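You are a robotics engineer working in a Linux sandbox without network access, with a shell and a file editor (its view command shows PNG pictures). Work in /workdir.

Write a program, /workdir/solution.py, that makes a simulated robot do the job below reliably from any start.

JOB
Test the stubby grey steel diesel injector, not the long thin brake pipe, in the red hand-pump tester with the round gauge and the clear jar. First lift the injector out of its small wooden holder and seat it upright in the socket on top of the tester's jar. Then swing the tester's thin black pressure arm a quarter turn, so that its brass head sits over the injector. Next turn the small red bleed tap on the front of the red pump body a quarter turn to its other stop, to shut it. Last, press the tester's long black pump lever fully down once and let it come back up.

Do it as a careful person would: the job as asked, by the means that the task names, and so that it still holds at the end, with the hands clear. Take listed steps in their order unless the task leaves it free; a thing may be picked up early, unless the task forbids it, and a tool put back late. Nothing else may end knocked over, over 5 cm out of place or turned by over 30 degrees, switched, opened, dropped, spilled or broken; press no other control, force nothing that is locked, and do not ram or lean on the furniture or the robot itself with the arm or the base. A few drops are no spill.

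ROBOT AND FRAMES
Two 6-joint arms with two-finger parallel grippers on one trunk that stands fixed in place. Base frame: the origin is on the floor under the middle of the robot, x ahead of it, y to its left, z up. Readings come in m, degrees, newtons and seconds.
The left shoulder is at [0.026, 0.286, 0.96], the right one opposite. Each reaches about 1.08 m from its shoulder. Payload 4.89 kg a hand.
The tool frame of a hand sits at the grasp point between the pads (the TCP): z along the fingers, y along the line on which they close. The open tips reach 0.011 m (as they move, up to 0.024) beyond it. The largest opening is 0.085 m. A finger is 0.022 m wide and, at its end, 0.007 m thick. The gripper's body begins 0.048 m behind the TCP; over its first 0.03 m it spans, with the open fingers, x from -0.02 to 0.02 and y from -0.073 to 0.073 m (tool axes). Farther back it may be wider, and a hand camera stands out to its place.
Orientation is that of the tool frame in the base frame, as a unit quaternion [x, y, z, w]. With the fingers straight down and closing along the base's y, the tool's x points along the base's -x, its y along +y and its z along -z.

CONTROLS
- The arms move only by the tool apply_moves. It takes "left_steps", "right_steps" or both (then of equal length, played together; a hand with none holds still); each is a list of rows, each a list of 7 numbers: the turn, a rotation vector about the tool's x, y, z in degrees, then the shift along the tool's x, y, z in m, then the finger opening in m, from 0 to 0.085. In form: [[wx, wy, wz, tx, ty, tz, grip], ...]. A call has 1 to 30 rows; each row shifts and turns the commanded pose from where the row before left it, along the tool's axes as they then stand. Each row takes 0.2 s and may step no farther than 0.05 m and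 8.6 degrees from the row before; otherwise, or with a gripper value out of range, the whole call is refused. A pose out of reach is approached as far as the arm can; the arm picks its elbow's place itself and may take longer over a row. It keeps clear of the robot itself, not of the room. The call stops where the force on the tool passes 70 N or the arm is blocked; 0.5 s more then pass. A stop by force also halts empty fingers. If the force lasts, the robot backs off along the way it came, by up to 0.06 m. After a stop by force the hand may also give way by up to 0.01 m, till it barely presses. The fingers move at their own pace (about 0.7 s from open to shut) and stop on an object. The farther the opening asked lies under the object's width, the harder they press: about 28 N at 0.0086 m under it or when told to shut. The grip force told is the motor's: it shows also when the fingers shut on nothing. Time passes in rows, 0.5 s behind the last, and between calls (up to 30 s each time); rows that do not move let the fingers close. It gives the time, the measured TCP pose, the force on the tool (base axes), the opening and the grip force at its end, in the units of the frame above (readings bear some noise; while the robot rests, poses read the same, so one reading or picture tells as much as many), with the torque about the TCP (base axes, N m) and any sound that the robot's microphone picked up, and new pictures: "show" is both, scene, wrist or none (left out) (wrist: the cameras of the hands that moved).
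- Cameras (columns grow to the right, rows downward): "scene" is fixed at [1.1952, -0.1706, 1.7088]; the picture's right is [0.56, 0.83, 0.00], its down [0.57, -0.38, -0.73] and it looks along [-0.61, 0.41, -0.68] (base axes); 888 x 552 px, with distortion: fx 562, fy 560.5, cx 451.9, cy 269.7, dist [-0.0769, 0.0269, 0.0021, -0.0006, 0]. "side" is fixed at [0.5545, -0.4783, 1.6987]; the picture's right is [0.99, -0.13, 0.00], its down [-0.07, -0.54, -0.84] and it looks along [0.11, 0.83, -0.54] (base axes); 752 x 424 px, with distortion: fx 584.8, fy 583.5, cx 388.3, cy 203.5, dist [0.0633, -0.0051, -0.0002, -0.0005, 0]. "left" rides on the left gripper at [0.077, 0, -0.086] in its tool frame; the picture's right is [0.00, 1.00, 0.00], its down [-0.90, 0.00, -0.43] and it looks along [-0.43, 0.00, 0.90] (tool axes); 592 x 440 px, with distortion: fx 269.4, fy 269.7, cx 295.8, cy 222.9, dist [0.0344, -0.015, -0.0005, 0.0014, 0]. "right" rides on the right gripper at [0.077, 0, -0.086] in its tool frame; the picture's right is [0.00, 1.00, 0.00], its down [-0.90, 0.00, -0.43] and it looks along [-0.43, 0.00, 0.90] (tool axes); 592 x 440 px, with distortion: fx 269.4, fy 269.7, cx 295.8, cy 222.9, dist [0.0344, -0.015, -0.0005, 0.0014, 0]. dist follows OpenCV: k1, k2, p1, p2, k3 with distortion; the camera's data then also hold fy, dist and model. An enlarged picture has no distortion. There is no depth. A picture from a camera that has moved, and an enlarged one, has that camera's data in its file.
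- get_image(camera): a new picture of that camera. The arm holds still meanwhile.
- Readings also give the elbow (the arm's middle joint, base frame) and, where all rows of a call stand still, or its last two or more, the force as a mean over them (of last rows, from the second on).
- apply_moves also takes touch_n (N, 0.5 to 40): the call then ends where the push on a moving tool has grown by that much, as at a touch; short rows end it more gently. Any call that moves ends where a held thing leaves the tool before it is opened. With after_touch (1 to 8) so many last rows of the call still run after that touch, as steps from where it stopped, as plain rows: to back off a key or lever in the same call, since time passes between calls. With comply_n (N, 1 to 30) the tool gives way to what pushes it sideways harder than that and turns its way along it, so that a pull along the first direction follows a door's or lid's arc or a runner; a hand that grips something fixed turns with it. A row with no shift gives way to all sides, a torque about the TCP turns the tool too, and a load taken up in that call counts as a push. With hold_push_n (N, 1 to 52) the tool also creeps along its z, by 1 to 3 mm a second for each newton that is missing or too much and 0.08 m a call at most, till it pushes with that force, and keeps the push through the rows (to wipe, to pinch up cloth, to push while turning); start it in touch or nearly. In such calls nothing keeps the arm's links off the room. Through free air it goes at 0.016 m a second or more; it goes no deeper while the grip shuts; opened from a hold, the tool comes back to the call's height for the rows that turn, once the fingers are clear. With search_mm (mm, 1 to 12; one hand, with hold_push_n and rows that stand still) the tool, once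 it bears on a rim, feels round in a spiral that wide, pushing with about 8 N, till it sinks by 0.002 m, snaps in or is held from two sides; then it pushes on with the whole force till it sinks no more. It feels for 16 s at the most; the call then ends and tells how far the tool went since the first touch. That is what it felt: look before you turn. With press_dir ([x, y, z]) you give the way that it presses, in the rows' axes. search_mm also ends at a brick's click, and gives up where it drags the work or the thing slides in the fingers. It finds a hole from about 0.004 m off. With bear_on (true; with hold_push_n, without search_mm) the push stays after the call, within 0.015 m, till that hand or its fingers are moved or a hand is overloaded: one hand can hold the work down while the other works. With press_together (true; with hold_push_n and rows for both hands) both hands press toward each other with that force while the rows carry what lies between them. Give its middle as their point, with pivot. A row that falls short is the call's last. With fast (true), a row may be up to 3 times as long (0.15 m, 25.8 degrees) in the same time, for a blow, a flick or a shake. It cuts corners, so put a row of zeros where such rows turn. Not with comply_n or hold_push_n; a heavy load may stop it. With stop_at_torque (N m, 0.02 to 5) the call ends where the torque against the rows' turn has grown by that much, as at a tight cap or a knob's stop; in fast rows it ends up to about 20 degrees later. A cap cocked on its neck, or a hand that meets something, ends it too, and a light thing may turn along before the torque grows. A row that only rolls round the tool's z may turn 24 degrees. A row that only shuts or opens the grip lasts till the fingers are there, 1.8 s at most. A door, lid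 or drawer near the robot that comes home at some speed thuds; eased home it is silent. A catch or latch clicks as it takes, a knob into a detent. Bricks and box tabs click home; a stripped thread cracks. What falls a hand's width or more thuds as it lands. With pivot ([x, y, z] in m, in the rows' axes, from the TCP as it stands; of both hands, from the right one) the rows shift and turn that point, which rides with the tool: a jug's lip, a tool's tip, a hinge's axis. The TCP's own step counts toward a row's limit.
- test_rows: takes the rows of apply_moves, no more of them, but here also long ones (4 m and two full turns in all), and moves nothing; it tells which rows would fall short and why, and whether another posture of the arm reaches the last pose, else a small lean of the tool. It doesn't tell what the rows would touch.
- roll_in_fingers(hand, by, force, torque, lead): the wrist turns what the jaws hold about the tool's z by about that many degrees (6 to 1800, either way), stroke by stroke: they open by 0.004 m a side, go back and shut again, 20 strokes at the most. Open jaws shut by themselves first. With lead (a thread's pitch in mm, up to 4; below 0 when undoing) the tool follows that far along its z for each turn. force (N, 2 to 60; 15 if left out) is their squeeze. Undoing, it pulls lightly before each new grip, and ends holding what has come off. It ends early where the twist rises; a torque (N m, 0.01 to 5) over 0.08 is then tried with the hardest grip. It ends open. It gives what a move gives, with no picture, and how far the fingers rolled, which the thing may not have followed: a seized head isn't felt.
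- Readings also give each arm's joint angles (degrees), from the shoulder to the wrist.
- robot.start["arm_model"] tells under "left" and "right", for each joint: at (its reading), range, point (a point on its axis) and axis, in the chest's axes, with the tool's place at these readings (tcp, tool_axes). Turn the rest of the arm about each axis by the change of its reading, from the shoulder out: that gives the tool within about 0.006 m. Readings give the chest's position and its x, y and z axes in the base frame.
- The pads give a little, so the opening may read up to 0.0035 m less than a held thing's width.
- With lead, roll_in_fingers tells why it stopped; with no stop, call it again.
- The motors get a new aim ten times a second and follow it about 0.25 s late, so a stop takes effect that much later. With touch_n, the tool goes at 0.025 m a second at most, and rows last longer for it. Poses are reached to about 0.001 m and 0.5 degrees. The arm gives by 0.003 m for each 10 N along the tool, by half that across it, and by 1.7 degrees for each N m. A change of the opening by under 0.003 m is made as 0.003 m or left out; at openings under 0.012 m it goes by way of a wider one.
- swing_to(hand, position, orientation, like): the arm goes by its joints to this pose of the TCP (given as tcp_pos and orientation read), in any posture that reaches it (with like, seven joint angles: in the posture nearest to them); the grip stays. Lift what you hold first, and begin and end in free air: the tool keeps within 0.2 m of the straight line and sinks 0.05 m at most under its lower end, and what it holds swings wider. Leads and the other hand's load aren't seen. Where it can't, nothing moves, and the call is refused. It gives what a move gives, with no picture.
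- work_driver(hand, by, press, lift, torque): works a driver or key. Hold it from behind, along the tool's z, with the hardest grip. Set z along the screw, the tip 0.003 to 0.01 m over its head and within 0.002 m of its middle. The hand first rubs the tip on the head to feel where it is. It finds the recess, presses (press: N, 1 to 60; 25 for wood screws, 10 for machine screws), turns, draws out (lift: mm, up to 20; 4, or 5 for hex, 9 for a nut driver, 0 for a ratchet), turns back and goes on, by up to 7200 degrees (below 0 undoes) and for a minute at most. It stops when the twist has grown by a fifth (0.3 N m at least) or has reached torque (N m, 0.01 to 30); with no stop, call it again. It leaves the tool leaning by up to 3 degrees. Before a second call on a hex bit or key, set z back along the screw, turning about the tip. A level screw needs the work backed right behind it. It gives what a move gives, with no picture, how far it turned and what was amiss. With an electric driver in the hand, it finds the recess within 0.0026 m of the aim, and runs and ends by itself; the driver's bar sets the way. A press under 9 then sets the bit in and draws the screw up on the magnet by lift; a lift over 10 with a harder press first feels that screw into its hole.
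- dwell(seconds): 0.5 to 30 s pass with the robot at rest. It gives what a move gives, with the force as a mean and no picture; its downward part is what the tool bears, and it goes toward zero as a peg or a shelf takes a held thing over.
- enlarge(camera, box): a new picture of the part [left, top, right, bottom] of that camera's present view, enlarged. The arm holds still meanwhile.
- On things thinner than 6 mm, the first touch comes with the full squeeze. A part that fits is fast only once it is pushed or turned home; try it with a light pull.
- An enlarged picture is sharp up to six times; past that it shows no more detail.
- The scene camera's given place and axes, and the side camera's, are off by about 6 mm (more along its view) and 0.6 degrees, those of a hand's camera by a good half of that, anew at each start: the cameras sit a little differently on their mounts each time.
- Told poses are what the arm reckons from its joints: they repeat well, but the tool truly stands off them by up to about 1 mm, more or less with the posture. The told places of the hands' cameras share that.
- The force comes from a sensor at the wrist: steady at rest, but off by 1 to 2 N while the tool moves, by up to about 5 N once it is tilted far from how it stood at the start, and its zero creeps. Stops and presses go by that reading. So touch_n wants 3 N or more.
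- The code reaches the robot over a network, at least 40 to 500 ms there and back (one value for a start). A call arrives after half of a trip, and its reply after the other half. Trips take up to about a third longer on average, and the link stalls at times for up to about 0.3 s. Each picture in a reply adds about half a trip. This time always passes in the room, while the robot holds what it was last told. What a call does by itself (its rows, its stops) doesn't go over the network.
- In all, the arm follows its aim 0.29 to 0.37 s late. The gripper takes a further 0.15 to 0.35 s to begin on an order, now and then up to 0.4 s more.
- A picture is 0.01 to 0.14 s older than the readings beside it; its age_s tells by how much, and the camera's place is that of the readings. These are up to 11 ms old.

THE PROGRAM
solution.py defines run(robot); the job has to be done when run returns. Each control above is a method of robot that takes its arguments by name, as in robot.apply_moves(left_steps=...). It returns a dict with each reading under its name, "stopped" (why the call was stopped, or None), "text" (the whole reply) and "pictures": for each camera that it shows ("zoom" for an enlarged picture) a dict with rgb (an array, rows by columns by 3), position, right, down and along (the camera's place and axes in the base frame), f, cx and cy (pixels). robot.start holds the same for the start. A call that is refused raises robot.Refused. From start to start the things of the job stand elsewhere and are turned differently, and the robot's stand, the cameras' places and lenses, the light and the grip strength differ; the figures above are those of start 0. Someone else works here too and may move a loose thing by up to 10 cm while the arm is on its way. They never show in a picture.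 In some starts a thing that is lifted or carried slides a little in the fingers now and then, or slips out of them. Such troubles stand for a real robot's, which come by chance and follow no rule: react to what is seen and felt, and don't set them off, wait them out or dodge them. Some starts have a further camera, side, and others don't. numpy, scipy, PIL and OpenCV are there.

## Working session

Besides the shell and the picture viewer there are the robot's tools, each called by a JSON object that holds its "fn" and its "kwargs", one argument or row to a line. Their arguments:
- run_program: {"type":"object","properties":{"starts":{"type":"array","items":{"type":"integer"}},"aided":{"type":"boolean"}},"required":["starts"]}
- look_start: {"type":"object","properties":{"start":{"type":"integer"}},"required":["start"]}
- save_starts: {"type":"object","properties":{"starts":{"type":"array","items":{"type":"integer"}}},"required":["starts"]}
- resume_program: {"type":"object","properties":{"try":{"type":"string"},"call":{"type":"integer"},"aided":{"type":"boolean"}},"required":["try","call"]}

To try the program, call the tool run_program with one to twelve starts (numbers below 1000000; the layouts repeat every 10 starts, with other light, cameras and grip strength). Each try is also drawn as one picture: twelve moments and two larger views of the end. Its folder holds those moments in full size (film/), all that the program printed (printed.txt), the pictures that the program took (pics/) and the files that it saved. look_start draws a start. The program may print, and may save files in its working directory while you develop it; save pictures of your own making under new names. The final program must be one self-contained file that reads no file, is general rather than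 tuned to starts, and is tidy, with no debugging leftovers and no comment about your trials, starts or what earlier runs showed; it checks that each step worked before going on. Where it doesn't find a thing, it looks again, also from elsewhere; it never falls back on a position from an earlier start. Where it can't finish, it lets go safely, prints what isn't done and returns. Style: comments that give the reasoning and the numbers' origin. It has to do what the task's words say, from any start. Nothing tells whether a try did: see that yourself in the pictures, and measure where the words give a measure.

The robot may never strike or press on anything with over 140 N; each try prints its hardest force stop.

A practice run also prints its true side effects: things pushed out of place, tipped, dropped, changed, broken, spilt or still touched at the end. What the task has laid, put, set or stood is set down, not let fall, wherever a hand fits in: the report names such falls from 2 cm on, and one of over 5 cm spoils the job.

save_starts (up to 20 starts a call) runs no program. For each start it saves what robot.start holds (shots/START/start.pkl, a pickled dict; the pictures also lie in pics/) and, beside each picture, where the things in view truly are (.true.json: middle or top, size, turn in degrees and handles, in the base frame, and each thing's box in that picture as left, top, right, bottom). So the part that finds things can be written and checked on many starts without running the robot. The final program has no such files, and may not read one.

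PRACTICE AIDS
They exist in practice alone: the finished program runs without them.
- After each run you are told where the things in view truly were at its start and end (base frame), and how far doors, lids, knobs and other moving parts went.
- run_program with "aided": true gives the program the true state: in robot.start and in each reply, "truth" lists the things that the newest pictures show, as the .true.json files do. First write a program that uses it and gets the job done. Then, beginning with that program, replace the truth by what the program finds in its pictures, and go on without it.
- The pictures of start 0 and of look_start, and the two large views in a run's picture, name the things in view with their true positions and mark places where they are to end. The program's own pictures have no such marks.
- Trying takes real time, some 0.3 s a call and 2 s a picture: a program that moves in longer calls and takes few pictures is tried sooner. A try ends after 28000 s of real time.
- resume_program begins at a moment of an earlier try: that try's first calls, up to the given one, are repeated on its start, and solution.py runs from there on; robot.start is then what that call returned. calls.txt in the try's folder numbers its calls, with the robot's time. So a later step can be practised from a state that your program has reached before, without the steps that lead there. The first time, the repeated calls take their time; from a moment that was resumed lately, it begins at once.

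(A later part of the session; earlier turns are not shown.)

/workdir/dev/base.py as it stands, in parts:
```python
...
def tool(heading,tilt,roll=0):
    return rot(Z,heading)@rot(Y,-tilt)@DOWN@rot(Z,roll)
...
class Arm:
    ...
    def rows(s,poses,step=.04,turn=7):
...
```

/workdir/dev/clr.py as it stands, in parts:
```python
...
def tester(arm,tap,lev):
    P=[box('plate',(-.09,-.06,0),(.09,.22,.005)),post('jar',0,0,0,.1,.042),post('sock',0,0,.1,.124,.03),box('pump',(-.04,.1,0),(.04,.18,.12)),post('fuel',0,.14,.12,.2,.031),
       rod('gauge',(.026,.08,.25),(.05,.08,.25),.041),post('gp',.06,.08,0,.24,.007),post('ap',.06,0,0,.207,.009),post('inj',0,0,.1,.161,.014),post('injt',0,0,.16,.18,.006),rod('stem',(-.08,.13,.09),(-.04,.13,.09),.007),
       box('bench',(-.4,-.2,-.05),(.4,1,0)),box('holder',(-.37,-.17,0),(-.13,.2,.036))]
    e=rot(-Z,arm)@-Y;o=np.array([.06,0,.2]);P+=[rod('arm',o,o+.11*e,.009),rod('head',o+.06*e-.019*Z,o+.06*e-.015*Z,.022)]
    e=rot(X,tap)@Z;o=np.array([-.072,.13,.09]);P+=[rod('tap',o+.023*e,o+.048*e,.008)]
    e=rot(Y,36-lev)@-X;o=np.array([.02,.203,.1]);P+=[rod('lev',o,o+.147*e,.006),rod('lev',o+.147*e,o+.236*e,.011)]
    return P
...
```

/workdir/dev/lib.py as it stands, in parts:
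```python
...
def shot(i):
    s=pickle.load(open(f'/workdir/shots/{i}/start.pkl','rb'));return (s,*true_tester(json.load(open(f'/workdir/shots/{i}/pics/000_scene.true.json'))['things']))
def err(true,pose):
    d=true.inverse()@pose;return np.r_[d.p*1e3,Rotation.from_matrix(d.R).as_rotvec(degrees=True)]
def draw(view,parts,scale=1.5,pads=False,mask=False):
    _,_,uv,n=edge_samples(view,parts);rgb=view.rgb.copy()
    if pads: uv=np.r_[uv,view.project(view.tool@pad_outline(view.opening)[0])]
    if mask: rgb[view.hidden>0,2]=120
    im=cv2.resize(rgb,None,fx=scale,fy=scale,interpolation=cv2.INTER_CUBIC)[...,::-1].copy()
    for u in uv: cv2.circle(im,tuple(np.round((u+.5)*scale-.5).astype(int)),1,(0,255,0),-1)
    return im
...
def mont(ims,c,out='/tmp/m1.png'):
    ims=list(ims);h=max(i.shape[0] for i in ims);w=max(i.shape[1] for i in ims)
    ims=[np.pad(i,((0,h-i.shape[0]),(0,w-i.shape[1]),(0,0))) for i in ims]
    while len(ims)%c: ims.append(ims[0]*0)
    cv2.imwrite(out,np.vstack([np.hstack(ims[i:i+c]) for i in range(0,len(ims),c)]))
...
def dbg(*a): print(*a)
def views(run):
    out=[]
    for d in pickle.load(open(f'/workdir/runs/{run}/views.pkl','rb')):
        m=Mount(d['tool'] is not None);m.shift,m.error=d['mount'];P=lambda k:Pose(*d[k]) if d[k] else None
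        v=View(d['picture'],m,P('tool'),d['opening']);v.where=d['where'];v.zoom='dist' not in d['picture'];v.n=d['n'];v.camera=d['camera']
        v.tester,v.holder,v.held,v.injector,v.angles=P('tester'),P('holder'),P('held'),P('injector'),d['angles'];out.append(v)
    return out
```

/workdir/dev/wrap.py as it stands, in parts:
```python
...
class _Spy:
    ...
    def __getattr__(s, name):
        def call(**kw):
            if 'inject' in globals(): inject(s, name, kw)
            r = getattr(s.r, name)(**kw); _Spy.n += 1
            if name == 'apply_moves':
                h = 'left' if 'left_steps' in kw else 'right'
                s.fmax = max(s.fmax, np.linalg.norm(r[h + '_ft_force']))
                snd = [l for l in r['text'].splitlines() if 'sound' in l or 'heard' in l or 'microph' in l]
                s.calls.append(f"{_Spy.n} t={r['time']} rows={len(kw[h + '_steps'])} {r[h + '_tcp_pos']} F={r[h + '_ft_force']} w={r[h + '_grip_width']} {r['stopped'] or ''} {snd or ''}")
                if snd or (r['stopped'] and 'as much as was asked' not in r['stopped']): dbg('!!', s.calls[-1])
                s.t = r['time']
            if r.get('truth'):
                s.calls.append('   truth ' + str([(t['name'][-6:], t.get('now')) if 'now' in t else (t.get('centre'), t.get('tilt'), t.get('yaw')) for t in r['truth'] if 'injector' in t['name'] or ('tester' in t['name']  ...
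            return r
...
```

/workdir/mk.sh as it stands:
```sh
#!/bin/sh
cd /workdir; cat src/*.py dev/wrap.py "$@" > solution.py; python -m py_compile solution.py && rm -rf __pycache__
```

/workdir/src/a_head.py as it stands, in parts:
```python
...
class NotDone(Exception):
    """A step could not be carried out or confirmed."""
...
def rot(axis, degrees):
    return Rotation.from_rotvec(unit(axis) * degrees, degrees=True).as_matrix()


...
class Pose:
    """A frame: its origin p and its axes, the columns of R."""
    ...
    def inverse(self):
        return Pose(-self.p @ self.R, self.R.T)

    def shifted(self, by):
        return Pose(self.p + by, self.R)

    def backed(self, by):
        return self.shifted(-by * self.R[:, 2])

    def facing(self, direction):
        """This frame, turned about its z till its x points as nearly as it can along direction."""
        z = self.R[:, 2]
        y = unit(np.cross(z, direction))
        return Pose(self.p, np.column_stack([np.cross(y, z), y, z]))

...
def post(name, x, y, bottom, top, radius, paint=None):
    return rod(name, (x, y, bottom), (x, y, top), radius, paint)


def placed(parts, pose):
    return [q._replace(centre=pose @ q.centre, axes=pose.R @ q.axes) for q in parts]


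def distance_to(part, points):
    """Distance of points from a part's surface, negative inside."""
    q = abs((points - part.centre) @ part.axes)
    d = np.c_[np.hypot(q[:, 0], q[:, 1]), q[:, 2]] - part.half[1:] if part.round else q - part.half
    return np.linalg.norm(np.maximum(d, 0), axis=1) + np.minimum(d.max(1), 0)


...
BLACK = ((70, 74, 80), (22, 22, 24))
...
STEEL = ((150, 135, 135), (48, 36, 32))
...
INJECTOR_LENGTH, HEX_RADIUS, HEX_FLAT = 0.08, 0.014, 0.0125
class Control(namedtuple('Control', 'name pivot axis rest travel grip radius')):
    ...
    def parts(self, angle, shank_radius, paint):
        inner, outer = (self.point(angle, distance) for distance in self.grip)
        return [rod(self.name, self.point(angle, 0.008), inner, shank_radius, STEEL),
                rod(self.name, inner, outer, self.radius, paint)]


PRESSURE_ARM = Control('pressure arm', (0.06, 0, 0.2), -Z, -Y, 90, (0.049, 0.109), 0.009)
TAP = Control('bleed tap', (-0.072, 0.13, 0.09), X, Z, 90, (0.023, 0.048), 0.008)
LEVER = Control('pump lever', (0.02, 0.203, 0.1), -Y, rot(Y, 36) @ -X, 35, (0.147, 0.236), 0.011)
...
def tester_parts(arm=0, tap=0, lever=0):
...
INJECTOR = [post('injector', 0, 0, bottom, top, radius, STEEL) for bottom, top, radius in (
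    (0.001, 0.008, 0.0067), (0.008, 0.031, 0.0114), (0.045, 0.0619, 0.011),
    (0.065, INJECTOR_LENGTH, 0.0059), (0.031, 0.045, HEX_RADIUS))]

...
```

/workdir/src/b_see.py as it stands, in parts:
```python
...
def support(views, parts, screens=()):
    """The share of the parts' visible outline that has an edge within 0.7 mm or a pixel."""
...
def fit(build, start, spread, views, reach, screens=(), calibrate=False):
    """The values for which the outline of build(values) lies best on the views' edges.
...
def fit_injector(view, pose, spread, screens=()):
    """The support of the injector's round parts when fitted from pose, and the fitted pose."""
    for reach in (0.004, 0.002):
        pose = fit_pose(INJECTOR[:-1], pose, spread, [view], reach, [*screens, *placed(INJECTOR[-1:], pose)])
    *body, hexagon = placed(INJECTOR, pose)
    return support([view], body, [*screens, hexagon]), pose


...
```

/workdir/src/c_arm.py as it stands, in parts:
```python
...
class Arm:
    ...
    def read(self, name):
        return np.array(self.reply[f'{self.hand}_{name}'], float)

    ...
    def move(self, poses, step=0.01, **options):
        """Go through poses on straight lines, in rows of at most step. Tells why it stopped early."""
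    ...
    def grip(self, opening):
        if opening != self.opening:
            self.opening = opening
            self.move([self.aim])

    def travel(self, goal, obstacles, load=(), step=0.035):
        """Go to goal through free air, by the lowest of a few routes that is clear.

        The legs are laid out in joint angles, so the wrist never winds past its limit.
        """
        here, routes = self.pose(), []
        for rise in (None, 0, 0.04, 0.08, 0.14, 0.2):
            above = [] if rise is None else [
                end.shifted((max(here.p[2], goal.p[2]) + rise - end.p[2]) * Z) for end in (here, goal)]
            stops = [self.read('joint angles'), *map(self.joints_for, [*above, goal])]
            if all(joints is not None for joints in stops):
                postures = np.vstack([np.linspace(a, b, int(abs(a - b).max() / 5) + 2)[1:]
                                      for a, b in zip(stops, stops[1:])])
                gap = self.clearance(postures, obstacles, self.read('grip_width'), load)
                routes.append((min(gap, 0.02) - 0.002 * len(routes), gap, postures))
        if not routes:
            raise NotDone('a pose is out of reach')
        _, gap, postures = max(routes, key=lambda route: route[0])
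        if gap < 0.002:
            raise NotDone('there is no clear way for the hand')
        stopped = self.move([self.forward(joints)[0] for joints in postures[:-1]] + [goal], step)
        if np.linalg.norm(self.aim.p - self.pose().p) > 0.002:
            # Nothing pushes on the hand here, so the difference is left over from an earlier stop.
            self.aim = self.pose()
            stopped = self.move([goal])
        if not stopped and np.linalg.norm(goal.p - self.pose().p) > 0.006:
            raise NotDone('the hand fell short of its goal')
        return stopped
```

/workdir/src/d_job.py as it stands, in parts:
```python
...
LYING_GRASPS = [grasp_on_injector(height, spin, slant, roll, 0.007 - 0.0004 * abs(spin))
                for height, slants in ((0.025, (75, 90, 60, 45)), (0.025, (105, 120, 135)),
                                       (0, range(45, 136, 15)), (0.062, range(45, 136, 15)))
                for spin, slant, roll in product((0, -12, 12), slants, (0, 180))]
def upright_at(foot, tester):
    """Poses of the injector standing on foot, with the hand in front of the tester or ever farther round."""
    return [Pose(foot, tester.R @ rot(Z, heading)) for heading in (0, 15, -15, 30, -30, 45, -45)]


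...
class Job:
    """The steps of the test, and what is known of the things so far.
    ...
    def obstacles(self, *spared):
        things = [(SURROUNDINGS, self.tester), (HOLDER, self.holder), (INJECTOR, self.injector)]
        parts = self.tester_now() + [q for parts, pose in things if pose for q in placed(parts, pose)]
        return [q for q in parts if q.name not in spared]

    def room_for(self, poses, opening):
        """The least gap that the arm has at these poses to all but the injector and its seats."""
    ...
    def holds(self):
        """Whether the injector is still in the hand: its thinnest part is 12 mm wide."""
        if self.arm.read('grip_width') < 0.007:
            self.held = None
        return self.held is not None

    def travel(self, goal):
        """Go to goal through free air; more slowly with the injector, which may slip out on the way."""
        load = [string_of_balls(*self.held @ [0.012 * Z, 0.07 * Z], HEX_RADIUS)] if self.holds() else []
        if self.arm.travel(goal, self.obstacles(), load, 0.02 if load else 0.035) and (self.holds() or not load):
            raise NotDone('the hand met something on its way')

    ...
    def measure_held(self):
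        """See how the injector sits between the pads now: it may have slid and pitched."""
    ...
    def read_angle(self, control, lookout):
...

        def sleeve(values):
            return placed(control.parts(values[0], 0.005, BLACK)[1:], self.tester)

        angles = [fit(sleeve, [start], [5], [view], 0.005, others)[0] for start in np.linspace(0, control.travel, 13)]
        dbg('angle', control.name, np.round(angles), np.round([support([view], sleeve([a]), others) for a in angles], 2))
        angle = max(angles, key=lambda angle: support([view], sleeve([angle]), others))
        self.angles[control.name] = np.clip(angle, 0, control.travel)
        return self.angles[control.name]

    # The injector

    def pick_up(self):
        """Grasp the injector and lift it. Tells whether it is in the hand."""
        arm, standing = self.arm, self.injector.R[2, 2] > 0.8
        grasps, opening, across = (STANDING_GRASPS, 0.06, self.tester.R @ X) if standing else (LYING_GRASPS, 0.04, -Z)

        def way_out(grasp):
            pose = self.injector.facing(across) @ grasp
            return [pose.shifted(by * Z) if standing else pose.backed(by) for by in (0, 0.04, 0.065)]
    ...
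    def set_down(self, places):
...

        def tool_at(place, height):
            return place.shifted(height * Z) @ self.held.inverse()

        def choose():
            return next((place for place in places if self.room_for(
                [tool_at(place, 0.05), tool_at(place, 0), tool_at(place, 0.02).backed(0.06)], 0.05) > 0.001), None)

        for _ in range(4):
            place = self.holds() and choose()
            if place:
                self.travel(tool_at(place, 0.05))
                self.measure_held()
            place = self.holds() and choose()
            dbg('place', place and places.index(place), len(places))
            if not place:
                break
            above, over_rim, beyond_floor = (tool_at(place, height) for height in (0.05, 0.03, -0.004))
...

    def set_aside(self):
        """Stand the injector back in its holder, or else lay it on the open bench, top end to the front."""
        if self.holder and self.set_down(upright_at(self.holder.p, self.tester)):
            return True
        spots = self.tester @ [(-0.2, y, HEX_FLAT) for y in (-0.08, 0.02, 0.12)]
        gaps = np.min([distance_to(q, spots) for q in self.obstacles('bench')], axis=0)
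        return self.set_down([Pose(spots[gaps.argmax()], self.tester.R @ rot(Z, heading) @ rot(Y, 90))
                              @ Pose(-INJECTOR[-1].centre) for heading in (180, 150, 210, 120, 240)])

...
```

```bash
cd /workdir && for i in 29 37 28 23 26 24; do echo == $i; cut -c1-200 runs/011_start$i/log.txt | grep '^held\|^place\|^foot\|^seated\|^!!\|^fmax\|^holder'; done; cut -c1-170 runs/011_start23/log.txt | sed -n '12,200p'
```

```text
== 29
holder [(np.float32(0.80333465), array([ 0.5995, -0.0384,  0.8726])), (np.float32(0.13511267), array([ 0.5572, -0.081 ,  0.8726]))] 0.81819147
held 0.9216162 [ 0.7457 -0.3905 -0.0432] [ 0.013  -0.7831  0.0006] [ 0.5983 -0.0387  0.9521] 0.0252
held 0.86387557 [-0.7433  0.1971 -0.2283] [-0.0124  0.2337  0.0011] [ 0.7724 -0.1774  1.0513] 0.0252
place 0 7
foot [ 0.0005 -0.0014 -0.0007]
seated 0.98111135 [ 3.3988 -0.7217 -0.908 ] [-0.0269 -1.6875 -0.0004]
seated 0.8427781 [ 3.8048 -1.3246 -0.8805] [-0.2133 -0.8631  0.0008]
fmax 31.8893 time 192.6 calls 106
== 37
holder [(np.float32(0.72228557), array([0.5842, 0.1009, 0.8722])), (np.float32(0.054752152), array([0.5843, 0.041 , 0.8723]))] 0.68283194
held 0.91912043 [ 1.189  -0.3898  0.3665] [ 0.1034 -1.1954  0.0087] [0.5845 0.1002 0.9517] 0.0252
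held 0.87122077 [ 0.0769  0.1842 -0.4983] [-0.0852 -0.0279  0.0039] [0.871  0.171  1.0505] 0.0252
place 0 7
foot [ 0.0007 -0.0008 -0.0005]
seated 0.94789743 [ 2.7572 -0.9042 -0.4073] [-0.0936 -2.3457 -0.0009]
seated 0.77398235 [ 2.0455 -1.24   -0.4797] [-0.3595 -0.9724 -0.0014]
!! 96 t=185.8 rows=4 [0.6721, 0.3737, 1.0022] F=[2.5, -0.7, 21.4] w=0.0  ['heard: thud']
fmax 32.6659 time 202.9 calls 104
== 28
holder [(np.float32(0.85968256), array([0.701 , 0.2072, 0.8727])), (np.float32(0.23627628), array([0.7012, 0.1472, 0.8725]))] 0.82360655
held 0.8913856 [ 0.8094  0.1925 -0.1191] [ 0.0673 -0.7667  0.003 ] [0.7013 0.2069 0.952 ] 0.0252
held 0.90155643 [-0.0697 -0.0465  0.1469] [-0.0657  0.2375 -0.0029] [0.9208 0.1706 1.0515] 0.0252
place 0 7
foot [ 0.0009 -0.0002 -0.0005]
seated 0.9987522 [ 2.151  -0.3205 -0.7169] [ 0.0361 -1.1506 -0.0006]
seated 0.8949249 [ 2.4744 -0.4526 -0.7216] [-0.067  -0.5144  0.0002]
fmax 36.587 time 204.4 calls 105
== 23
holder [(np.float32(0.85862726), array([0.7497, 0.0998, 0.8725])), (np.float32(0.15304476), array([0.7494, 0.0398, 0.8726]))] 0.753683
held 0.91931456 [ 0.8523 -1.0511 -0.0563] [-0.002  -0.5744  0.008 ] [0.7504 0.0988 0.9522] 0.0253
held 0.88819766 [0.0526 0.0642 0.1582] [ 0.0278  0.0308 -0.0023] [0.921  0.169  1.0502] 0.0253
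place 0 7
foot [ 0.0009 -0.0003 -0.0001]
seated 0.9983959 [ 1.977  -0.458  -0.5523] [ 0.02   -1.3578 -0.0005]
seated 0.8943971 [ 1.8483 -0.5682 -0.2811] [-0.1165 -0.5631  0.    ]
!! 97 t=190.8 rows=4 [0.7234, 0.3724, 1.0024] F=[8.4, 0.6, 19.1] w=0.0  ['heard: thud']
fmax 34.6101 time 207.7 calls 105
== 26
holder [(np.float32(0.16674216), array([ 0.5132, -0.4559,  0.8729])), (np.float32(0.8319621), array([ 0.5555, -0.4134,  0.8728]))] 0.7247003
held 0.90536815 [ 0.8754 -0.408   0.0855] [-0.0449 -0.8239 -0.0019] [ 0.5556 -0.4143  0.9518] 0.0253
held 0.89201117 [-0.4315  0.2221 -0.1036] [0.0743 0.179  0.    ] [ 0.7345 -0.4954  1.0508] 0.0253
place 0 7
foot [-0.0003 -0.0013  0.0003]
seated 0.94153744 [ 2.6493 -1.4463 -0.2126] [-0.1268 -1.7565 -0.0001]
seated 0.84910554 [ 1.3979 -1.2395 -0.1171] [ 0.1189 -0.4621 -0.0004]
fmax 30.8814 time 190.0 calls 106
== 24
holder [(np.float32(0.8093542), array([0.6107, 0.0263, 0.8733])), (np.float32(0.121315196), array([ 0.5684, -0.0162,  0.8733]))] 0.7001437
held 0.90880007 [ 0.5908 -0.6981  0.133 ] [ 0.0146 -0.7337 -0.    ] [0.6097 0.0259 0.9528] 0.0252
held 0.87583834 [ 0.142  -0.1372 -0.4335] [-0.044   0.1508  0.004 ] [ 0.8414 -0.106   1.0505] 0.0252
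place 0 7
foot [ 0.0002 -0.0006 -0.0006]
seated 0.98153096 [ 1.2434 -0.2566 -0.6904] [ 0.0252 -1.018  -0.0002]
seated 0.8613891 [ 2.7185 -0.9605 -0.5787] [-0.22   -1.1214  0.0005]
!! 97 t=186.2 rows=4 [0.8439, 0.177, 1.0036] F=[4.5, -4.6, 21.5] w=0.0  ['heard: thud']
fmax 38.5769 time 204.6 calls 106
  drive [-5.0211 -0.4591 -0.    ] [-0.3396 -0.4195  3.4708] [16.8194 -3.0965  4.1   ]
  drive [-4.6815 -0.0396 -0.    ] [-0.1152 -1.5403  3.7048] [15.833  -5.3026  4.5   ]
  drive [-4.5663  1.5008 -0.    ] [-1.0222 -2.6347  4.3135] [14.2545 -8.8124  4.8   ]
  drive [-3.5441  4.1355 -0.    ] [-2.3573 -3.1002  5.4567] [  9.7033 -16.7406   6.3   ]
angle pressure arm [-1.  7. 17. 18. 30. 39. 46. 51. 61. 68. 74. 80. 89.] [0.56 0.18 0.34 0.35 0.12 0.22 0.23 0.83 0.23 0.32 0.49 0.28 0.24]
  drive [-0.0242  0.043   0.6704] [ 0.2329 -1.4418 -2.5704] [  1.3178  -2.8919 -10.4   ]
  drive [-0.2571  1.4848  3.2407] [ 0.4298 -0.9405 -0.9704] [  1.8314  -5.0888 -12.5   ]
  drive [-0.6869  2.4253  4.2111] [ 0.3286 -0.7412 -0.1704] [  2.8461  -7.4826 -12.8   ]
  drive [-1.0155  3.1665  4.3815] [-0.5555 -3.4117 -0.3703] [  5.3009 -16.3677 -13.6   ]
  drive [-0.4599  6.5781  4.7518] [-1.7709 -1.9485 -0.3703] [  1.3157 -18.7922 -14.4   ]
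  drive [1.3109 8.5267 5.1221] [-1.5706 -1.2082 -0.4703] [ -6.5798 -19.5409 -15.3   ]
  drive [2.8815 9.7349 5.5925] [-1.7612  0.1889 -0.3703] [-13.676  -20.1846 -16.8   ]
  drive [4.6427 9.5459 5.9628] [-1.8879  0.5331 -0.1703] [-20.1913 -17.7247 -16.3   ]
pressure arm 0.1 [-1.8885  0.6331 -0.1703] [-18.5494 -24.5147 -15.9   ]
seated 0.8943971 [ 1.8483 -0.5682 -0.2811] [-0.1165 -0.5631  0.    ]
angle pressure arm [-0.  6. 18. 24. 28. 40. 45. 51. 62. 65. 75. 80. 90.] [0.55 0.24 0.3  0.24 0.22 0.2  0.15 0.21 0.2  0.24 0.37 0.33 0.87]
  drive [ 0.      0.5625 -0.7617] [-1.9152  1.7722 -0.6848] [-6.0356  5.7629 -4.2   ]
  drive [ 0.     -1.2097 -0.0769] [-0.9894 -0.417   0.7374] [-1.3265  4.2919 -2.7   ]
  drive [ 0.     -0.7927 -0.8143] [-0.6131 -0.3055  0.3203] [-0.9271  4.3944 -1.4   ]
  drive [ 0.     -0.4872 -1.1346] [-0.6087  0.074   1.1103] [1.1797 3.3073 0.6   ]
  drive [ 0.     -0.5612 -2.2449] [-0.4078 -0.5864  0.4558] [2.0907 1.5129 1.6   ]
bleed tap 1.8 [-0.2059 -0.8851 -1.3442] [2.4    0.0148 2.5   ]
bleed tap 1.5 [-0.1047 -1.0845 -2.8442] [5.5974 0.4345 4.8   ]
bleed tap 0.1 [-0.1047 -1.0845 -2.9442] [ 2.5932  1.116  10.6   ]
angle bleed tap [ 5.  5. 24. 24. 31. 38. 40. 51. 56. 76. 84. 91. 94.] [0.05 0.06 0.27 0.27 0.18 0.34 0.47 0.31 0.28 0.18 0.22 0.83 0.57]
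  drive [-0.2465  0.     -0.5682] [ 2.1798 -1.035   2.9574] [11.0115 -1.8322  3.9   ]
  drive [-2.4263  0.     -3.5257] [ 0.3117 -1.0193  0.77  ] [11.9072 -1.1267  5.5   ]
  drive [-2.738   0.     -4.2957] [ 0.5318 -1.1797  1.9306] [13.6041 -0.6162  7.9   ]
  drive [-3.2697  0.     -6.2262] [ 0.1203 -1.132   1.5494] [13.9071 -1.1144 11.2   ]
  drive [-3.3901  0.     -7.7756] [-0.3174 -1.172   1.6238] [11.8943  0.9733 14.    ]
  drive [-3.0726  0.     -9.3994] [-0.256  -1.296   2.5402] [10.1943  0.9628 17.8   ]
pump lever 3.4065 [ 0.5739 -1.0985 10.4499] [ 7.9943  0.9492 18.    ]
pump lever 2.8031 [ 0.3739 -1.0997  7.6499] [ 9.1943  0.9566 18.3   ]
pump lever 2.8048 [ 0.0745 -1.2016  4.8499] [ 8.5962  0.6529 19.    ]
!! 97 t=190.8 rows=4 [0.7234, 0.3724, 1.0024] F=[8.4, 0.6, 19.1] w=0.0  ['heard: thud']
pump lever 2.9065 [-0.3249 -1.304   1.9499] [ 8.3962  0.6517 19.1   ]
pump lever 2.9083 [-0.8255 -1.2071 -0.9501] [ 7.895   0.8486 19.1   ]
pump lever 0.9016 [-0.9261 -1.1077 -1.8501] [ 8.4919  1.3523 23.7   ]
angle pump lever [-0.  3.  6.  9. 12. 14. 15. 20. 24. 26. 27. 33. 36.] [0.68 0.19 0.17 0.11 0.07 0.21 0.13 0.06 0.05 0.07 0.07 0.02 0.03]
fmax 34.6101 time 207.7 calls 105
```

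```bash
cd /workdir && for i in 29 37 26; do grep '^tester' runs/011_start$i/log.txt; sed -n '5,14p' runs/011_start$i/moves.txt | cut -c1-140; done; for i in 29 37 28 23 26 24; do grep '^angle' runs/011_start$i/log.txt | python -c "
import sys,re,numpy as np
for l in sys.stdin:
    a,s=[np.array(x.split(),float) for x in re.findall(r'\[(.*?)\]',l)];k=s.argmax();print(a[k],s[k],s[abs(a-a[k])>6].max(),end=' | ')
print()"; done
```

```text
tester [ 0.7718 -0.1765  0.861 ] -44.9934 0.808386
12 t=26.7 rows=14 [0.5996, -0.039, 0.9925] F=[-0.5, -0.4, 1.2] w=0.0604  
15 t=31.9 rows=8 [0.5985, -0.0387, 0.9267] F=[-0.6, -0.3, 1.2] w=0.0604  
18 t=35.2 rows=1 [0.5984, -0.0387, 0.9266] F=[-0.9, -0.3, 1.6] w=0.0252  
19 t=37.1 rows=5 [0.5985, -0.0388, 0.966] F=[-0.9, 0.1, -1.4] w=0.0252  
23 t=46.4 rows=24 [0.773, -0.1783, 1.0656] F=[-0.9, 0.2, -1.2] w=0.0252  
27 t=51.2 rows=4 [0.7721, -0.1788, 1.0458] F=[-0.5, -0.1, -0.7] w=0.0252  
28 t=54.8 rows=12 [0.7728, -0.1787, 1.0148] F=[-0.6, -0.3, 2.0] w=0.0252 stopped in row 12 (left hand): the force on the tool changed by as 
29 t=56.4 rows=1 [0.7728, -0.1787, 1.0148] F=[-0.6, -0.1, 1.2] w=0.0504  
30 t=58.1 rows=4 [0.7517, -0.1578, 1.087] F=[-0.6, -0.3, 0.3] w=0.0504  
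34 t=61.7 rows=1 [0.7518, -0.1579, 1.0872] F=[-0.7, -0.6, 0.5] w=0.0  
tester [0.8706 0.1711 0.8603] 0.0051 0.7016399
12 t=26.3 rows=13 [0.5839, 0.1014, 0.9916] F=[-1.3, -0.5, 0.7] w=0.0603  
15 t=31.9 rows=8 [0.5842, 0.1001, 0.9265] F=[-1.1, -0.6, 0.8] w=0.0603  
18 t=35.6 rows=1 [0.5842, 0.1001, 0.9265] F=[-1.0, -0.7, 0.9] w=0.0252  
19 t=37.6 rows=5 [0.5843, 0.1004, 0.9658] F=[-1.3, -0.3, -1.6] w=0.0252  
23 t=47.8 rows=27 [0.871, 0.1711, 1.0646] F=[-1.6, -0.8, -1.5] w=0.0252  
27 t=53.6 rows=3 [0.8711, 0.17, 1.0453] F=[-0.8, -0.3, -1.1] w=0.0252  
28 t=57.3 rows=12 [0.8712, 0.1704, 1.0143] F=[-0.9, -0.1, 0.1] w=0.0252 stopped in row 12 (left hand): the force on the tool changed by as m
29 t=58.8 rows=1 [0.8712, 0.1704, 1.0143] F=[-1.4, -0.1, 0.5] w=0.0496  
30 t=60.6 rows=4 [0.842, 0.1705, 1.0871] F=[-1.3, -0.5, 0.3] w=0.0496  
34 t=64.8 rows=1 [0.842, 0.1704, 1.087] F=[-1.2, -0.4, 0.3] w=0.0  
tester [ 0.7355 -0.4943  0.8605] -45.1194 0.80515474
12 t=27.9 rows=13 [0.5548, -0.4136, 0.9928] F=[0.1, 3.4, 0.7] w=0.0605  
15 t=32.9 rows=8 [0.5552, -0.4137, 0.9276] F=[-0.2, 3.4, 1.4] w=0.0605  
18 t=36.1 rows=1 [0.5551, -0.4137, 0.9277] F=[0.2, 3.4, 1.6] w=0.0253  
19 t=38.0 rows=5 [0.5551, -0.414, 0.9667] F=[-0.2, 3.1, -1.1] w=0.0253  
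23 t=46.3 rows=21 [0.7344, -0.4956, 1.0658] F=[-1.2, 3.5, -1.1] w=0.0253  
27 t=51.3 rows=4 [0.7347, -0.4957, 1.046] F=[-0.4, 3.7, -0.9] w=0.0253  
28 t=54.7 rows=12 [0.7348, -0.4956, 1.0159] F=[-0.6, 3.3, 1.2] w=0.0253 stopped in row 12 (right hand): the force on the tool changed by as 
29 t=56.1 rows=1 [0.7348, -0.4956, 1.016] F=[-0.2, 3.2, 1.0] w=0.0509  
30 t=57.7 rows=4 [0.7139, -0.4745, 1.0879] F=[-0.2, 3.4, 0.1] w=0.0509  
34 t=61.2 rows=1 [0.714, -0.4745, 1.0879] F=[-0.1, 3.4, 0.1] w=0.0  
51.0 0.75 0.48 | 90.0 0.79 0.46 | 91.0 0.86 0.47 | -0.0 0.7 0.19 | 
51.0 0.79 0.43 | 90.0 0.85 0.43 | 90.0 0.65 0.44 | -0.0 0.64 0.18 | 
50.0 0.8 0.43 | 90.0 0.88 0.35 | 92.0 0.9 0.47 | -0.0 0.71 0.25 | 
51.0 0.83 0.56 | 90.0 0.87 0.55 | 91.0 0.83 0.47 | -0.0 0.68 0.21 | 
51.0 0.72 0.45 | 90.0 0.88 0.5 | 90.0 0.48 0.45 | -0.0 0.64 0.21 | 
49.0 0.78 0.47 | 90.0 0.77 0.4 | 91.0 0.77 0.44 | -0.0 0.68 0.22 | 
```

```bash
cd /workdir/dev && cat > u6.py <<'E'
from lib import *
ims=[]
for r in ('011_start26','011_start37'):
    V=[v for v in views(r) if v.zoom and 'read_angle' in v.where]
    for v in V:
        ims.append(draw(v,placed(tester_parts(*v.angles.values()),v.tester),.8))
mont(ims,4)
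E
python u6.py
```

```text
(no output)
```

View /tmp/m1.png

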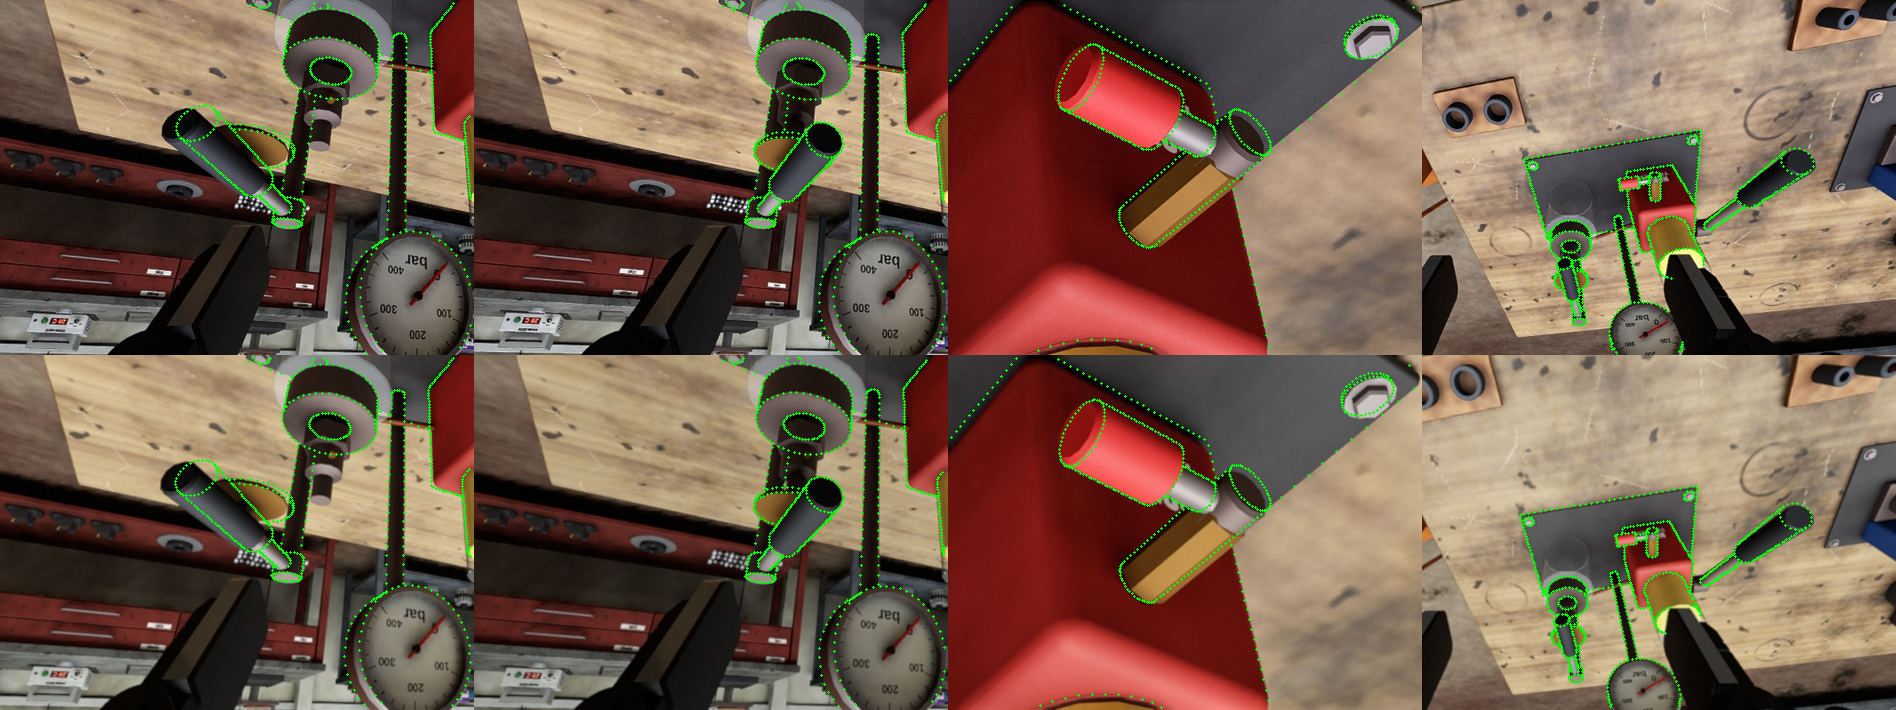

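```bash
cd /workdir/dev && cat > u7.py <<'E'
from lib import *
from multiprocessing import Pool
def one(r):
    V=[v for v in views(r) if v.zoom and 'read_angle' in v.where];out=[]
    for v,c,t in zip(V,(PRESSURE_ARM,PRESSURE_ARM,TAP,LEVER),(51,90,90,0)):
        others=[q for q in placed(tester_parts(*v.angles.values()),v.tester) if q.name not in (c.name,'head')]
        row=[]
        for sh,first in((1e-7,1),(.0001,1),(.0001,0)):
            f=lambda x:placed(c.parts(x[0],{'pressure arm':.0047,'bleed tap':.004,'pump lever':.006}[c.name],BLACK)[first:],v.tester.shifted(x[1:]))
            A=[fit(f,[s,0,0,0],[5,sh,sh,sh],[v],.005,others) for s in np.linspace(0,c.travel,13)]
            S=np.array([support([v],f(a),others) for a in A]);a=np.array(A)[:,0];ok=abs(a-t)<6
            row+=[a[S.argmax()],S[ok].max(),S[~ok].max()]
        out.append(row)
    return out
R=[f'009_start{i}' for i in range(20,29)]+[f'011_start{i}' for i in (29,37,28,23,26,24)]
O=np.array(Pool(2).map(one,R))
for k in range(4): print(k);print(O[:,k].min(0));print(O[:,k].max(0));print((O[:,k,1::3]-O[:,k,2::3]).min(0))
E
time python u7.py
```

```text
0
[48.89  0.69  0.43 48.69  0.77  0.44 48.67  0.69  0.35]
[53.71  0.89  0.63 53.75  0.89  0.64 53.74  0.86  0.54]
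[0.2  0.2  0.21]
1
[89.51  0.77  0.35 89.58  0.82  0.33 89.64  0.8   0.33]
[90.05  0.92  0.56 90.05  0.92  0.57 90.02  0.89  0.49]
[0.31 0.29 0.32]
2
[89.99  0.48  0.43 90.48  0.68  0.43 90.22  0.67  0.39]
[91.75  0.93  0.5  91.67  0.97  0.51 91.8   0.91  0.45]
[0.02 0.24 0.28]
3
[-0.41  0.63  0.18 -0.42  0.63  0.17 -0.41  0.38  0.17]
[-0.19  0.73  0.25 -0.2   0.73  0.26 -0.21  0.67  0.25]
[0.4  0.4  0.17]
real	0m43.503s
user	1m20.619s
sys	0m0.501s
```

```bash
cd /workdir && python - <<'E'
s=open('src/d_job.py').read()
a=s.index('        def sleeve(values):');b=s.index('    # The injector\n')
s=s[:a]+'''        def sleeve(values):  # its angle, and a slight shift for what the survey is off
            return placed(control.parts(values[0], 0.005, BLACK)[1:], self.tester.shifted(values[1:]))

        fits = [fit(sleeve, [start, 0, 0, 0], [5, 1e-4, 1e-4, 1e-4], [view], 0.005, others)
                for start in np.linspace(0, control.travel, 13)]
        dbg('angle', control.name, np.round(fits)[:, 0], np.round([support([view], sleeve(a), others) for a in fits], 2))
        angle = max(fits, key=lambda values: support([view], sleeve(values), others))[0]
        self.angles[control.name] = np.clip(angle, 0, control.travel)
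        return self.angles[control.name]

'''+s[b:]
open('src/d_job.py','w').write(s)
E
cd dev; cat > u8.py <<'E'
from lib import *
from multiprocessing import Pool
class R: pass
def one(k):
    i=k%10;rng=np.random.default_rng(k)
    s,T,foot=shot(i);r=R();r.start=s;j=Job(r);j.tester=T;j.arm=j.arms['right' if i==6 else 'left'];j.holder=Pose(foot,T.R)
    h=T.inverse()@foot
    while True:
        p=h[:2]*rng.uniform(0,1)+rng.normal(0,.06,2)
        z=HEX_FLAT+(.005 if abs(p[0])<.09 and -.06<p[1]<.22 else 0);yaw=rng.uniform(-180,180)
        pose=T@Pose((*p,z),rot(Z,yaw)@rot(Y,90))@Pose(-.038*Z)
        pts=pose@(np.linspace(.008,.072,9)[:,None]*Z)
        if p[0]>-.31 and p[1]>-.19 and min(distance_to(q,pts).min() for q in j.obstacles('bench','plate'))>.012: break
    j.injector=pose;t=time.time()
    f=pose.facing(-Z)
    g=next((n for n,g in enumerate(LYING_GRASPS) if j.room_for([(f@g).backed(b) for b in (0,.04,.065)],.04)>.002),None)
    res='nograsp'
    if g is not None:
        held=LYING_GRASPS[g].inverse().facing(Z);j.injector=None
        def ok(places):
            ta=lambda pl,h:pl.shifted(h*Z)@held.inverse()
            return next((n for n,pl in enumerate(places) if j.room_for([ta(pl,.05),ta(pl,0),ta(pl,.02).backed(.06)],.05)>.001),None)
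        spots=T@[(-0.2,y,HEX_FLAT) for y in (-0.08,0.02,0.12)]
        gaps=np.min([distance_to(q,spots) for q in j.obstacles('bench')],axis=0)
        res='stuck'
        for name,pl in(('socket',upright_at(T@(.1*Z),T)),('cup',upright_at(foot,T)),('bench',[Pose(spots[gaps.argmax()],T.R@rot(Z,hh)@rot(Y,90))@Pose(-INJECTOR[-1].centre) for hh in (180,150,210,120,240)])):
            n=ok(pl)
            if n is not None: res=name;break
    return i,p,yaw,g,res,time.time()-t
O=Pool(2).map(one,range(300))
from collections import Counter
print(Counter(o[4] for o in O),max(o[5] for o in O))
print(sorted(Counter((o[3],o[4]) for o in O if o[3] is not None).items()))
for o in O:
    if o[4] in('nograsp','stuck'): print(o[0],np.round(o[1]*1e3),round(o[2]),o[3],o[4],end=' | ')
E
time python u8.py
```

```text
Counter({'socket': 215, 'bench': 75, 'nograsp': 9, 'stuck': 1}) 2.3212454319000244
[((0, 'socket'), 144), ((1, 'socket'), 13), ((2, 'bench'), 24), ((4, 'socket'), 10), ((5, 'socket'), 2), ((6, 'socket'), 3), ((8, 'socket'), 13), ((9, 'socket'), 2), ((10, 'bench'), 12), ((11, 'bench'), 1), ((12, 'socket'), 2), ((16, 'socket'), 14), ((18, 'bench'), 10), ((21, 'socket'), 1), ((24, 'bench'), 14), ((26, 'bench'), 5), ((28, 'bench'), 3), ((30, 'bench'), 1), ((32, 'bench'), 2), ((40, 'bench'), 1), ((40, 'stuck'), 1), ((50, 'bench'), 1), ((84, 'socket'), 7), ((87, 'socket'), 1), ((112, 'socket'), 1), ((116, 'socket'), 1), ((118, 'socket'), 1), ((120, 'bench'), 1)]
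5 [87. 16.] -96 None nograsp | 2 [95. 74.] -73 None nograsp | 2 [116. -50.] -86 None nograsp | 8 [-71. 100.] -55 None nograsp | 3 [81. 33.] -22 None nograsp | 2 [-166.  124.] 109 40 stuck | 8 [111.  32.] -116 None nograsp | 3 [-51.  34.] 73 None nograsp | 0 [-66. 114.] -71 None nograsp | 9 [ 97. -19.] 90 None nograsp | 
real	0m36.984s
user	1m8.380s
sys	0m0.626s
```

```bash
cd /workdir && python - <<'E'
s=open('src/c_arm.py').read()
a=s.index('        if np.linalg.norm(self.aim.p - self.pose().p) > 0.002:')
s=s[:a]+'''        # Rows are relative, so small errors add up. Nothing pushes on the hand here,
        # which makes this the place to start afresh from the measured pose.
        self.aim = self.pose()
        if not stopped and np.linalg.norm(goal.p - self.aim.p) > 0.003:
            stopped = self.move([goal])
        if not stopped and np.linalg.norm(goal.p - self.pose().p) > 0.006:
            raise NotDone('the hand fell short of its goal')
        return stopped
'''
open('src/c_arm.py','w').write(s)
s=open('src/d_job.py').read()
s=s.replace("((0.025, (75, 90, 60, 45)), (0.025, (105, 120, 135)),","((0.025, (75, 60, 45)), (0.025, (90, 105, 120, 135)),")
open('src/d_job.py','w').write(s)
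E
cd dev; cat > u9.py <<'E'
import lib
from lib import *
from multiprocessing import Pool
R=[f'009_start{i}' for i in range(20,29)]+[f'011_start{i}' for i in (29,37,28,23,26,24)]
V=[[v for v in views(r) if v.zoom and 'measure_held' in v.where][0] for r in R]
S=[[v for v in views(r) if v.zoom and ('is_seated' in v.where or 'check_seated' in v.where)] for r in R]
for r0,r1,r2,r3 in((.0067,.0114,.011,.0059),(.0067,.0113,.011,.0059),(.0066,.0113,.011,.0059),(.0066,.0113,.0109,.0059),(.0066,.0112,.0109,.0059),(.0066,.0113,.011,.006)):
    INJECTOR[:]=[post('injector',0,0,b,t,r,STEEL) for b,t,r in((0.001,0.008,r0),(0.008,0.031,r1),(0.045,0.0619,r2),(0.065,.08,r3),(0.031,0.045,HEX_RADIUS))]
    E=[]
    for v in V:
        s,p=fit_injector(v,v.tool@v.held,(.004,.004,.004,8,8,.001));E.append(np.r_[s,err(v.tool@v.held,p)[:5]])
    E2=[]
    for v in [x[0] for x in S]:
        seat=v.tester@Pose(.1*Z);s,p=fit_injector(v,seat,(.001,.001,.001,5,5,.001),placed(tester_parts(*v.angles.values()),v.tester));E2.append(np.r_[s,err(seat,p)[:5]])
    print(r0,r1,r2,r3,np.mean(E,0),np.std(E,0),np.mean(E2,0))
E
python u9.py
```

```text
0.0067 0.0114 0.011 0.0059 [ 0.91  0.59 -0.26  0.37 -0.02 -0.68] [0.01 0.34 0.52 0.37 0.09 0.2 ] [ 0.98  2.62 -0.42 -0.5  -0.03 -1.49]
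0.0067 0.0113 0.011 0.0059 [ 0.91  0.45 -0.26  0.38 -0.02 -0.63] [0.01 0.32 0.52 0.37 0.08 0.18] [ 0.98  2.61 -0.42 -0.51 -0.03 -1.47]
0.0066 0.0113 0.011 0.0059 [ 0.91  0.37 -0.26  0.38 -0.02 -0.57] [0.01 0.32 0.52 0.37 0.09 0.18] [ 0.98  2.61 -0.42 -0.51 -0.03 -1.47]
0.0066 0.0113 0.0109 0.0059 [ 0.92  0.35 -0.26  0.4  -0.02 -0.67] [0.01 0.32 0.51 0.37 0.09 0.19] [ 0.98  2.05 -0.43 -0.21 -0.03 -1.42]
0.0066 0.0112 0.0109 0.0059 [ 0.91  0.25 -0.26  0.41 -0.02 -0.63] [0.01 0.31 0.51 0.37 0.09 0.17] [ 0.98  2.05 -0.43 -0.21 -0.03 -1.42]
0.0066 0.0113 0.011 0.006 [ 0.91  0.38 -0.26  0.37 -0.02 -0.51] [0.01 0.32 0.52 0.37 0.09 0.19] [ 0.98  2.29 -0.42 -0.97 -0.03 -0.71]
```

```bash
cd /workdir && python - <<'E'
s=open('src/a_head.py').read()
s=s.replace('''(0.001, 0.008, 0.0067), (0.008, 0.031, 0.0114), (0.045, 0.0619, 0.011),
    (0.065, INJECTOR_LENGTH, 0.0059)''','''(0.001, 0.008, 0.0066), (0.008, 0.031, 0.0112), (0.045, 0.0619, 0.0109),
    (0.065, INJECTOR_LENGTH, 0.006)''')
open('src/a_head.py','w').write(s)
s=open('src/d_job.py').read()
a=s.index('        for _ in range(4):\n            place = ');b=s.index('    def set_aside(self):')
s=s[:a]+'''        def short_of(place):
            return self.holds() and arm.pose().p[2] > tool_at(place, 0.005).p[2]

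        for _ in range(4):
            place = self.holds() and choose()
            if place:
                self.travel(tool_at(place, 0.05))
                self.measure_held()
            place = self.holds() and choose()
            dbg('place', place and places.index(place), len(places))
            if not place:
                break
            above, over_rim, beyond_floor = (tool_at(place, height) for height in (0.05, 0.03, -0.004))
            if not arm.move([above, over_rim], touch_n=6):
                arm.move([beyond_floor], 0.003, touch_n=6)
            dbg('foot', self.holds() and (arm.pose() @ self.held).p - place.p)
            if short_of(place):  # it stands on the rim: feel round for the bore
                arm.move([arm.aim], hold_push_n=8, search_mm=5, press_dir=(-Z @ arm.aim.R).tolist())
                dbg('search', arm.reply['text'][:400], self.holds() and (arm.pose() @ self.held).p - place.p)
                arm.aim = arm.pose()
                self.measure_held()
            if self.holds() and not short_of(place):
                arm.grip(0.05)
                self.held, self.injector = None, place
                arm.move([arm.aim.backed(0.06).shifted(0.02 * Z)], 0.02)
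                return True
            arm.move([above])
        return False

'''+s[b:]
open('src/d_job.py','w').write(s)
E
cat > dev/inj.py <<'E'
# modes by start (keyed on a hash of the camera data): slip on the first carry, or a wrong in-hand estimate; only the seating step is run
_S = dict(done=False)
def _rng(spy): return np.random.default_rng(int(spy.start['pictures']['scene']['f'] * 10) + int(spy.start['pictures']['scene']['cx'] * 10))
def inject(spy, name, kw):
    job = _Spy.job
    if MODE != 'drop' or _S['done'] or name != 'apply_moves' or not job or job.held is None: return
    key = job.arm.hand + '_steps'; rows = kw[key]
    if len(rows) < 12: return
    _S['done'] = True; k = int(_rng(spy).integers(1, len(rows) + 1))
    spy.r.apply_moves(**{key: rows[:k]})
    spy.r.apply_moves(**{key: [[0] * 6 + [0.04]]})
    r = dict(spy.r.apply_moves(**{key: [[0] * 7]})); r['stopped'] = 'injected slip'
    dbg('INJECT', k, len(rows))
    return r
_mh = Job.measure_held
def _measure(self):
    _mh(self); _S['m'] = _S.get('m', 0) + 1
    if MODE == 'rim' and _S['m'] == 2 and self.held:
        rng = _rng(self.robot); a = rng.uniform(0, 360); d = rng.uniform(.0035, .008)
        self.held = self.held @ Pose(d * rot(Z, a) @ X); dbg('INJECT', a, d)
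Job.measure_held = _measure
Job.swing_arm = Job.shut_tap = Job.pump = lambda self: None
E
python - <<'E'
s=open('/workdir/dev/wrap.py').read()
s=s.replace("""            if 'inject' in globals(): inject(s, name, kw)
            r = getattr(s.r, name)(**kw); _Spy.n += 1""","""            r = ('inject' in globals() and inject(s, name, kw)) or getattr(s.r, name)(**kw); _Spy.n += 1""")
open('/workdir/dev/wrap.py','w').write(s)
E
echo "MODE='drop'" > dev/m_drop.py; echo "MODE='rim'" > dev/m_rim.py; ./mk.sh dev/inj.py dev/m_drop.py
```

```text
(no output)
```

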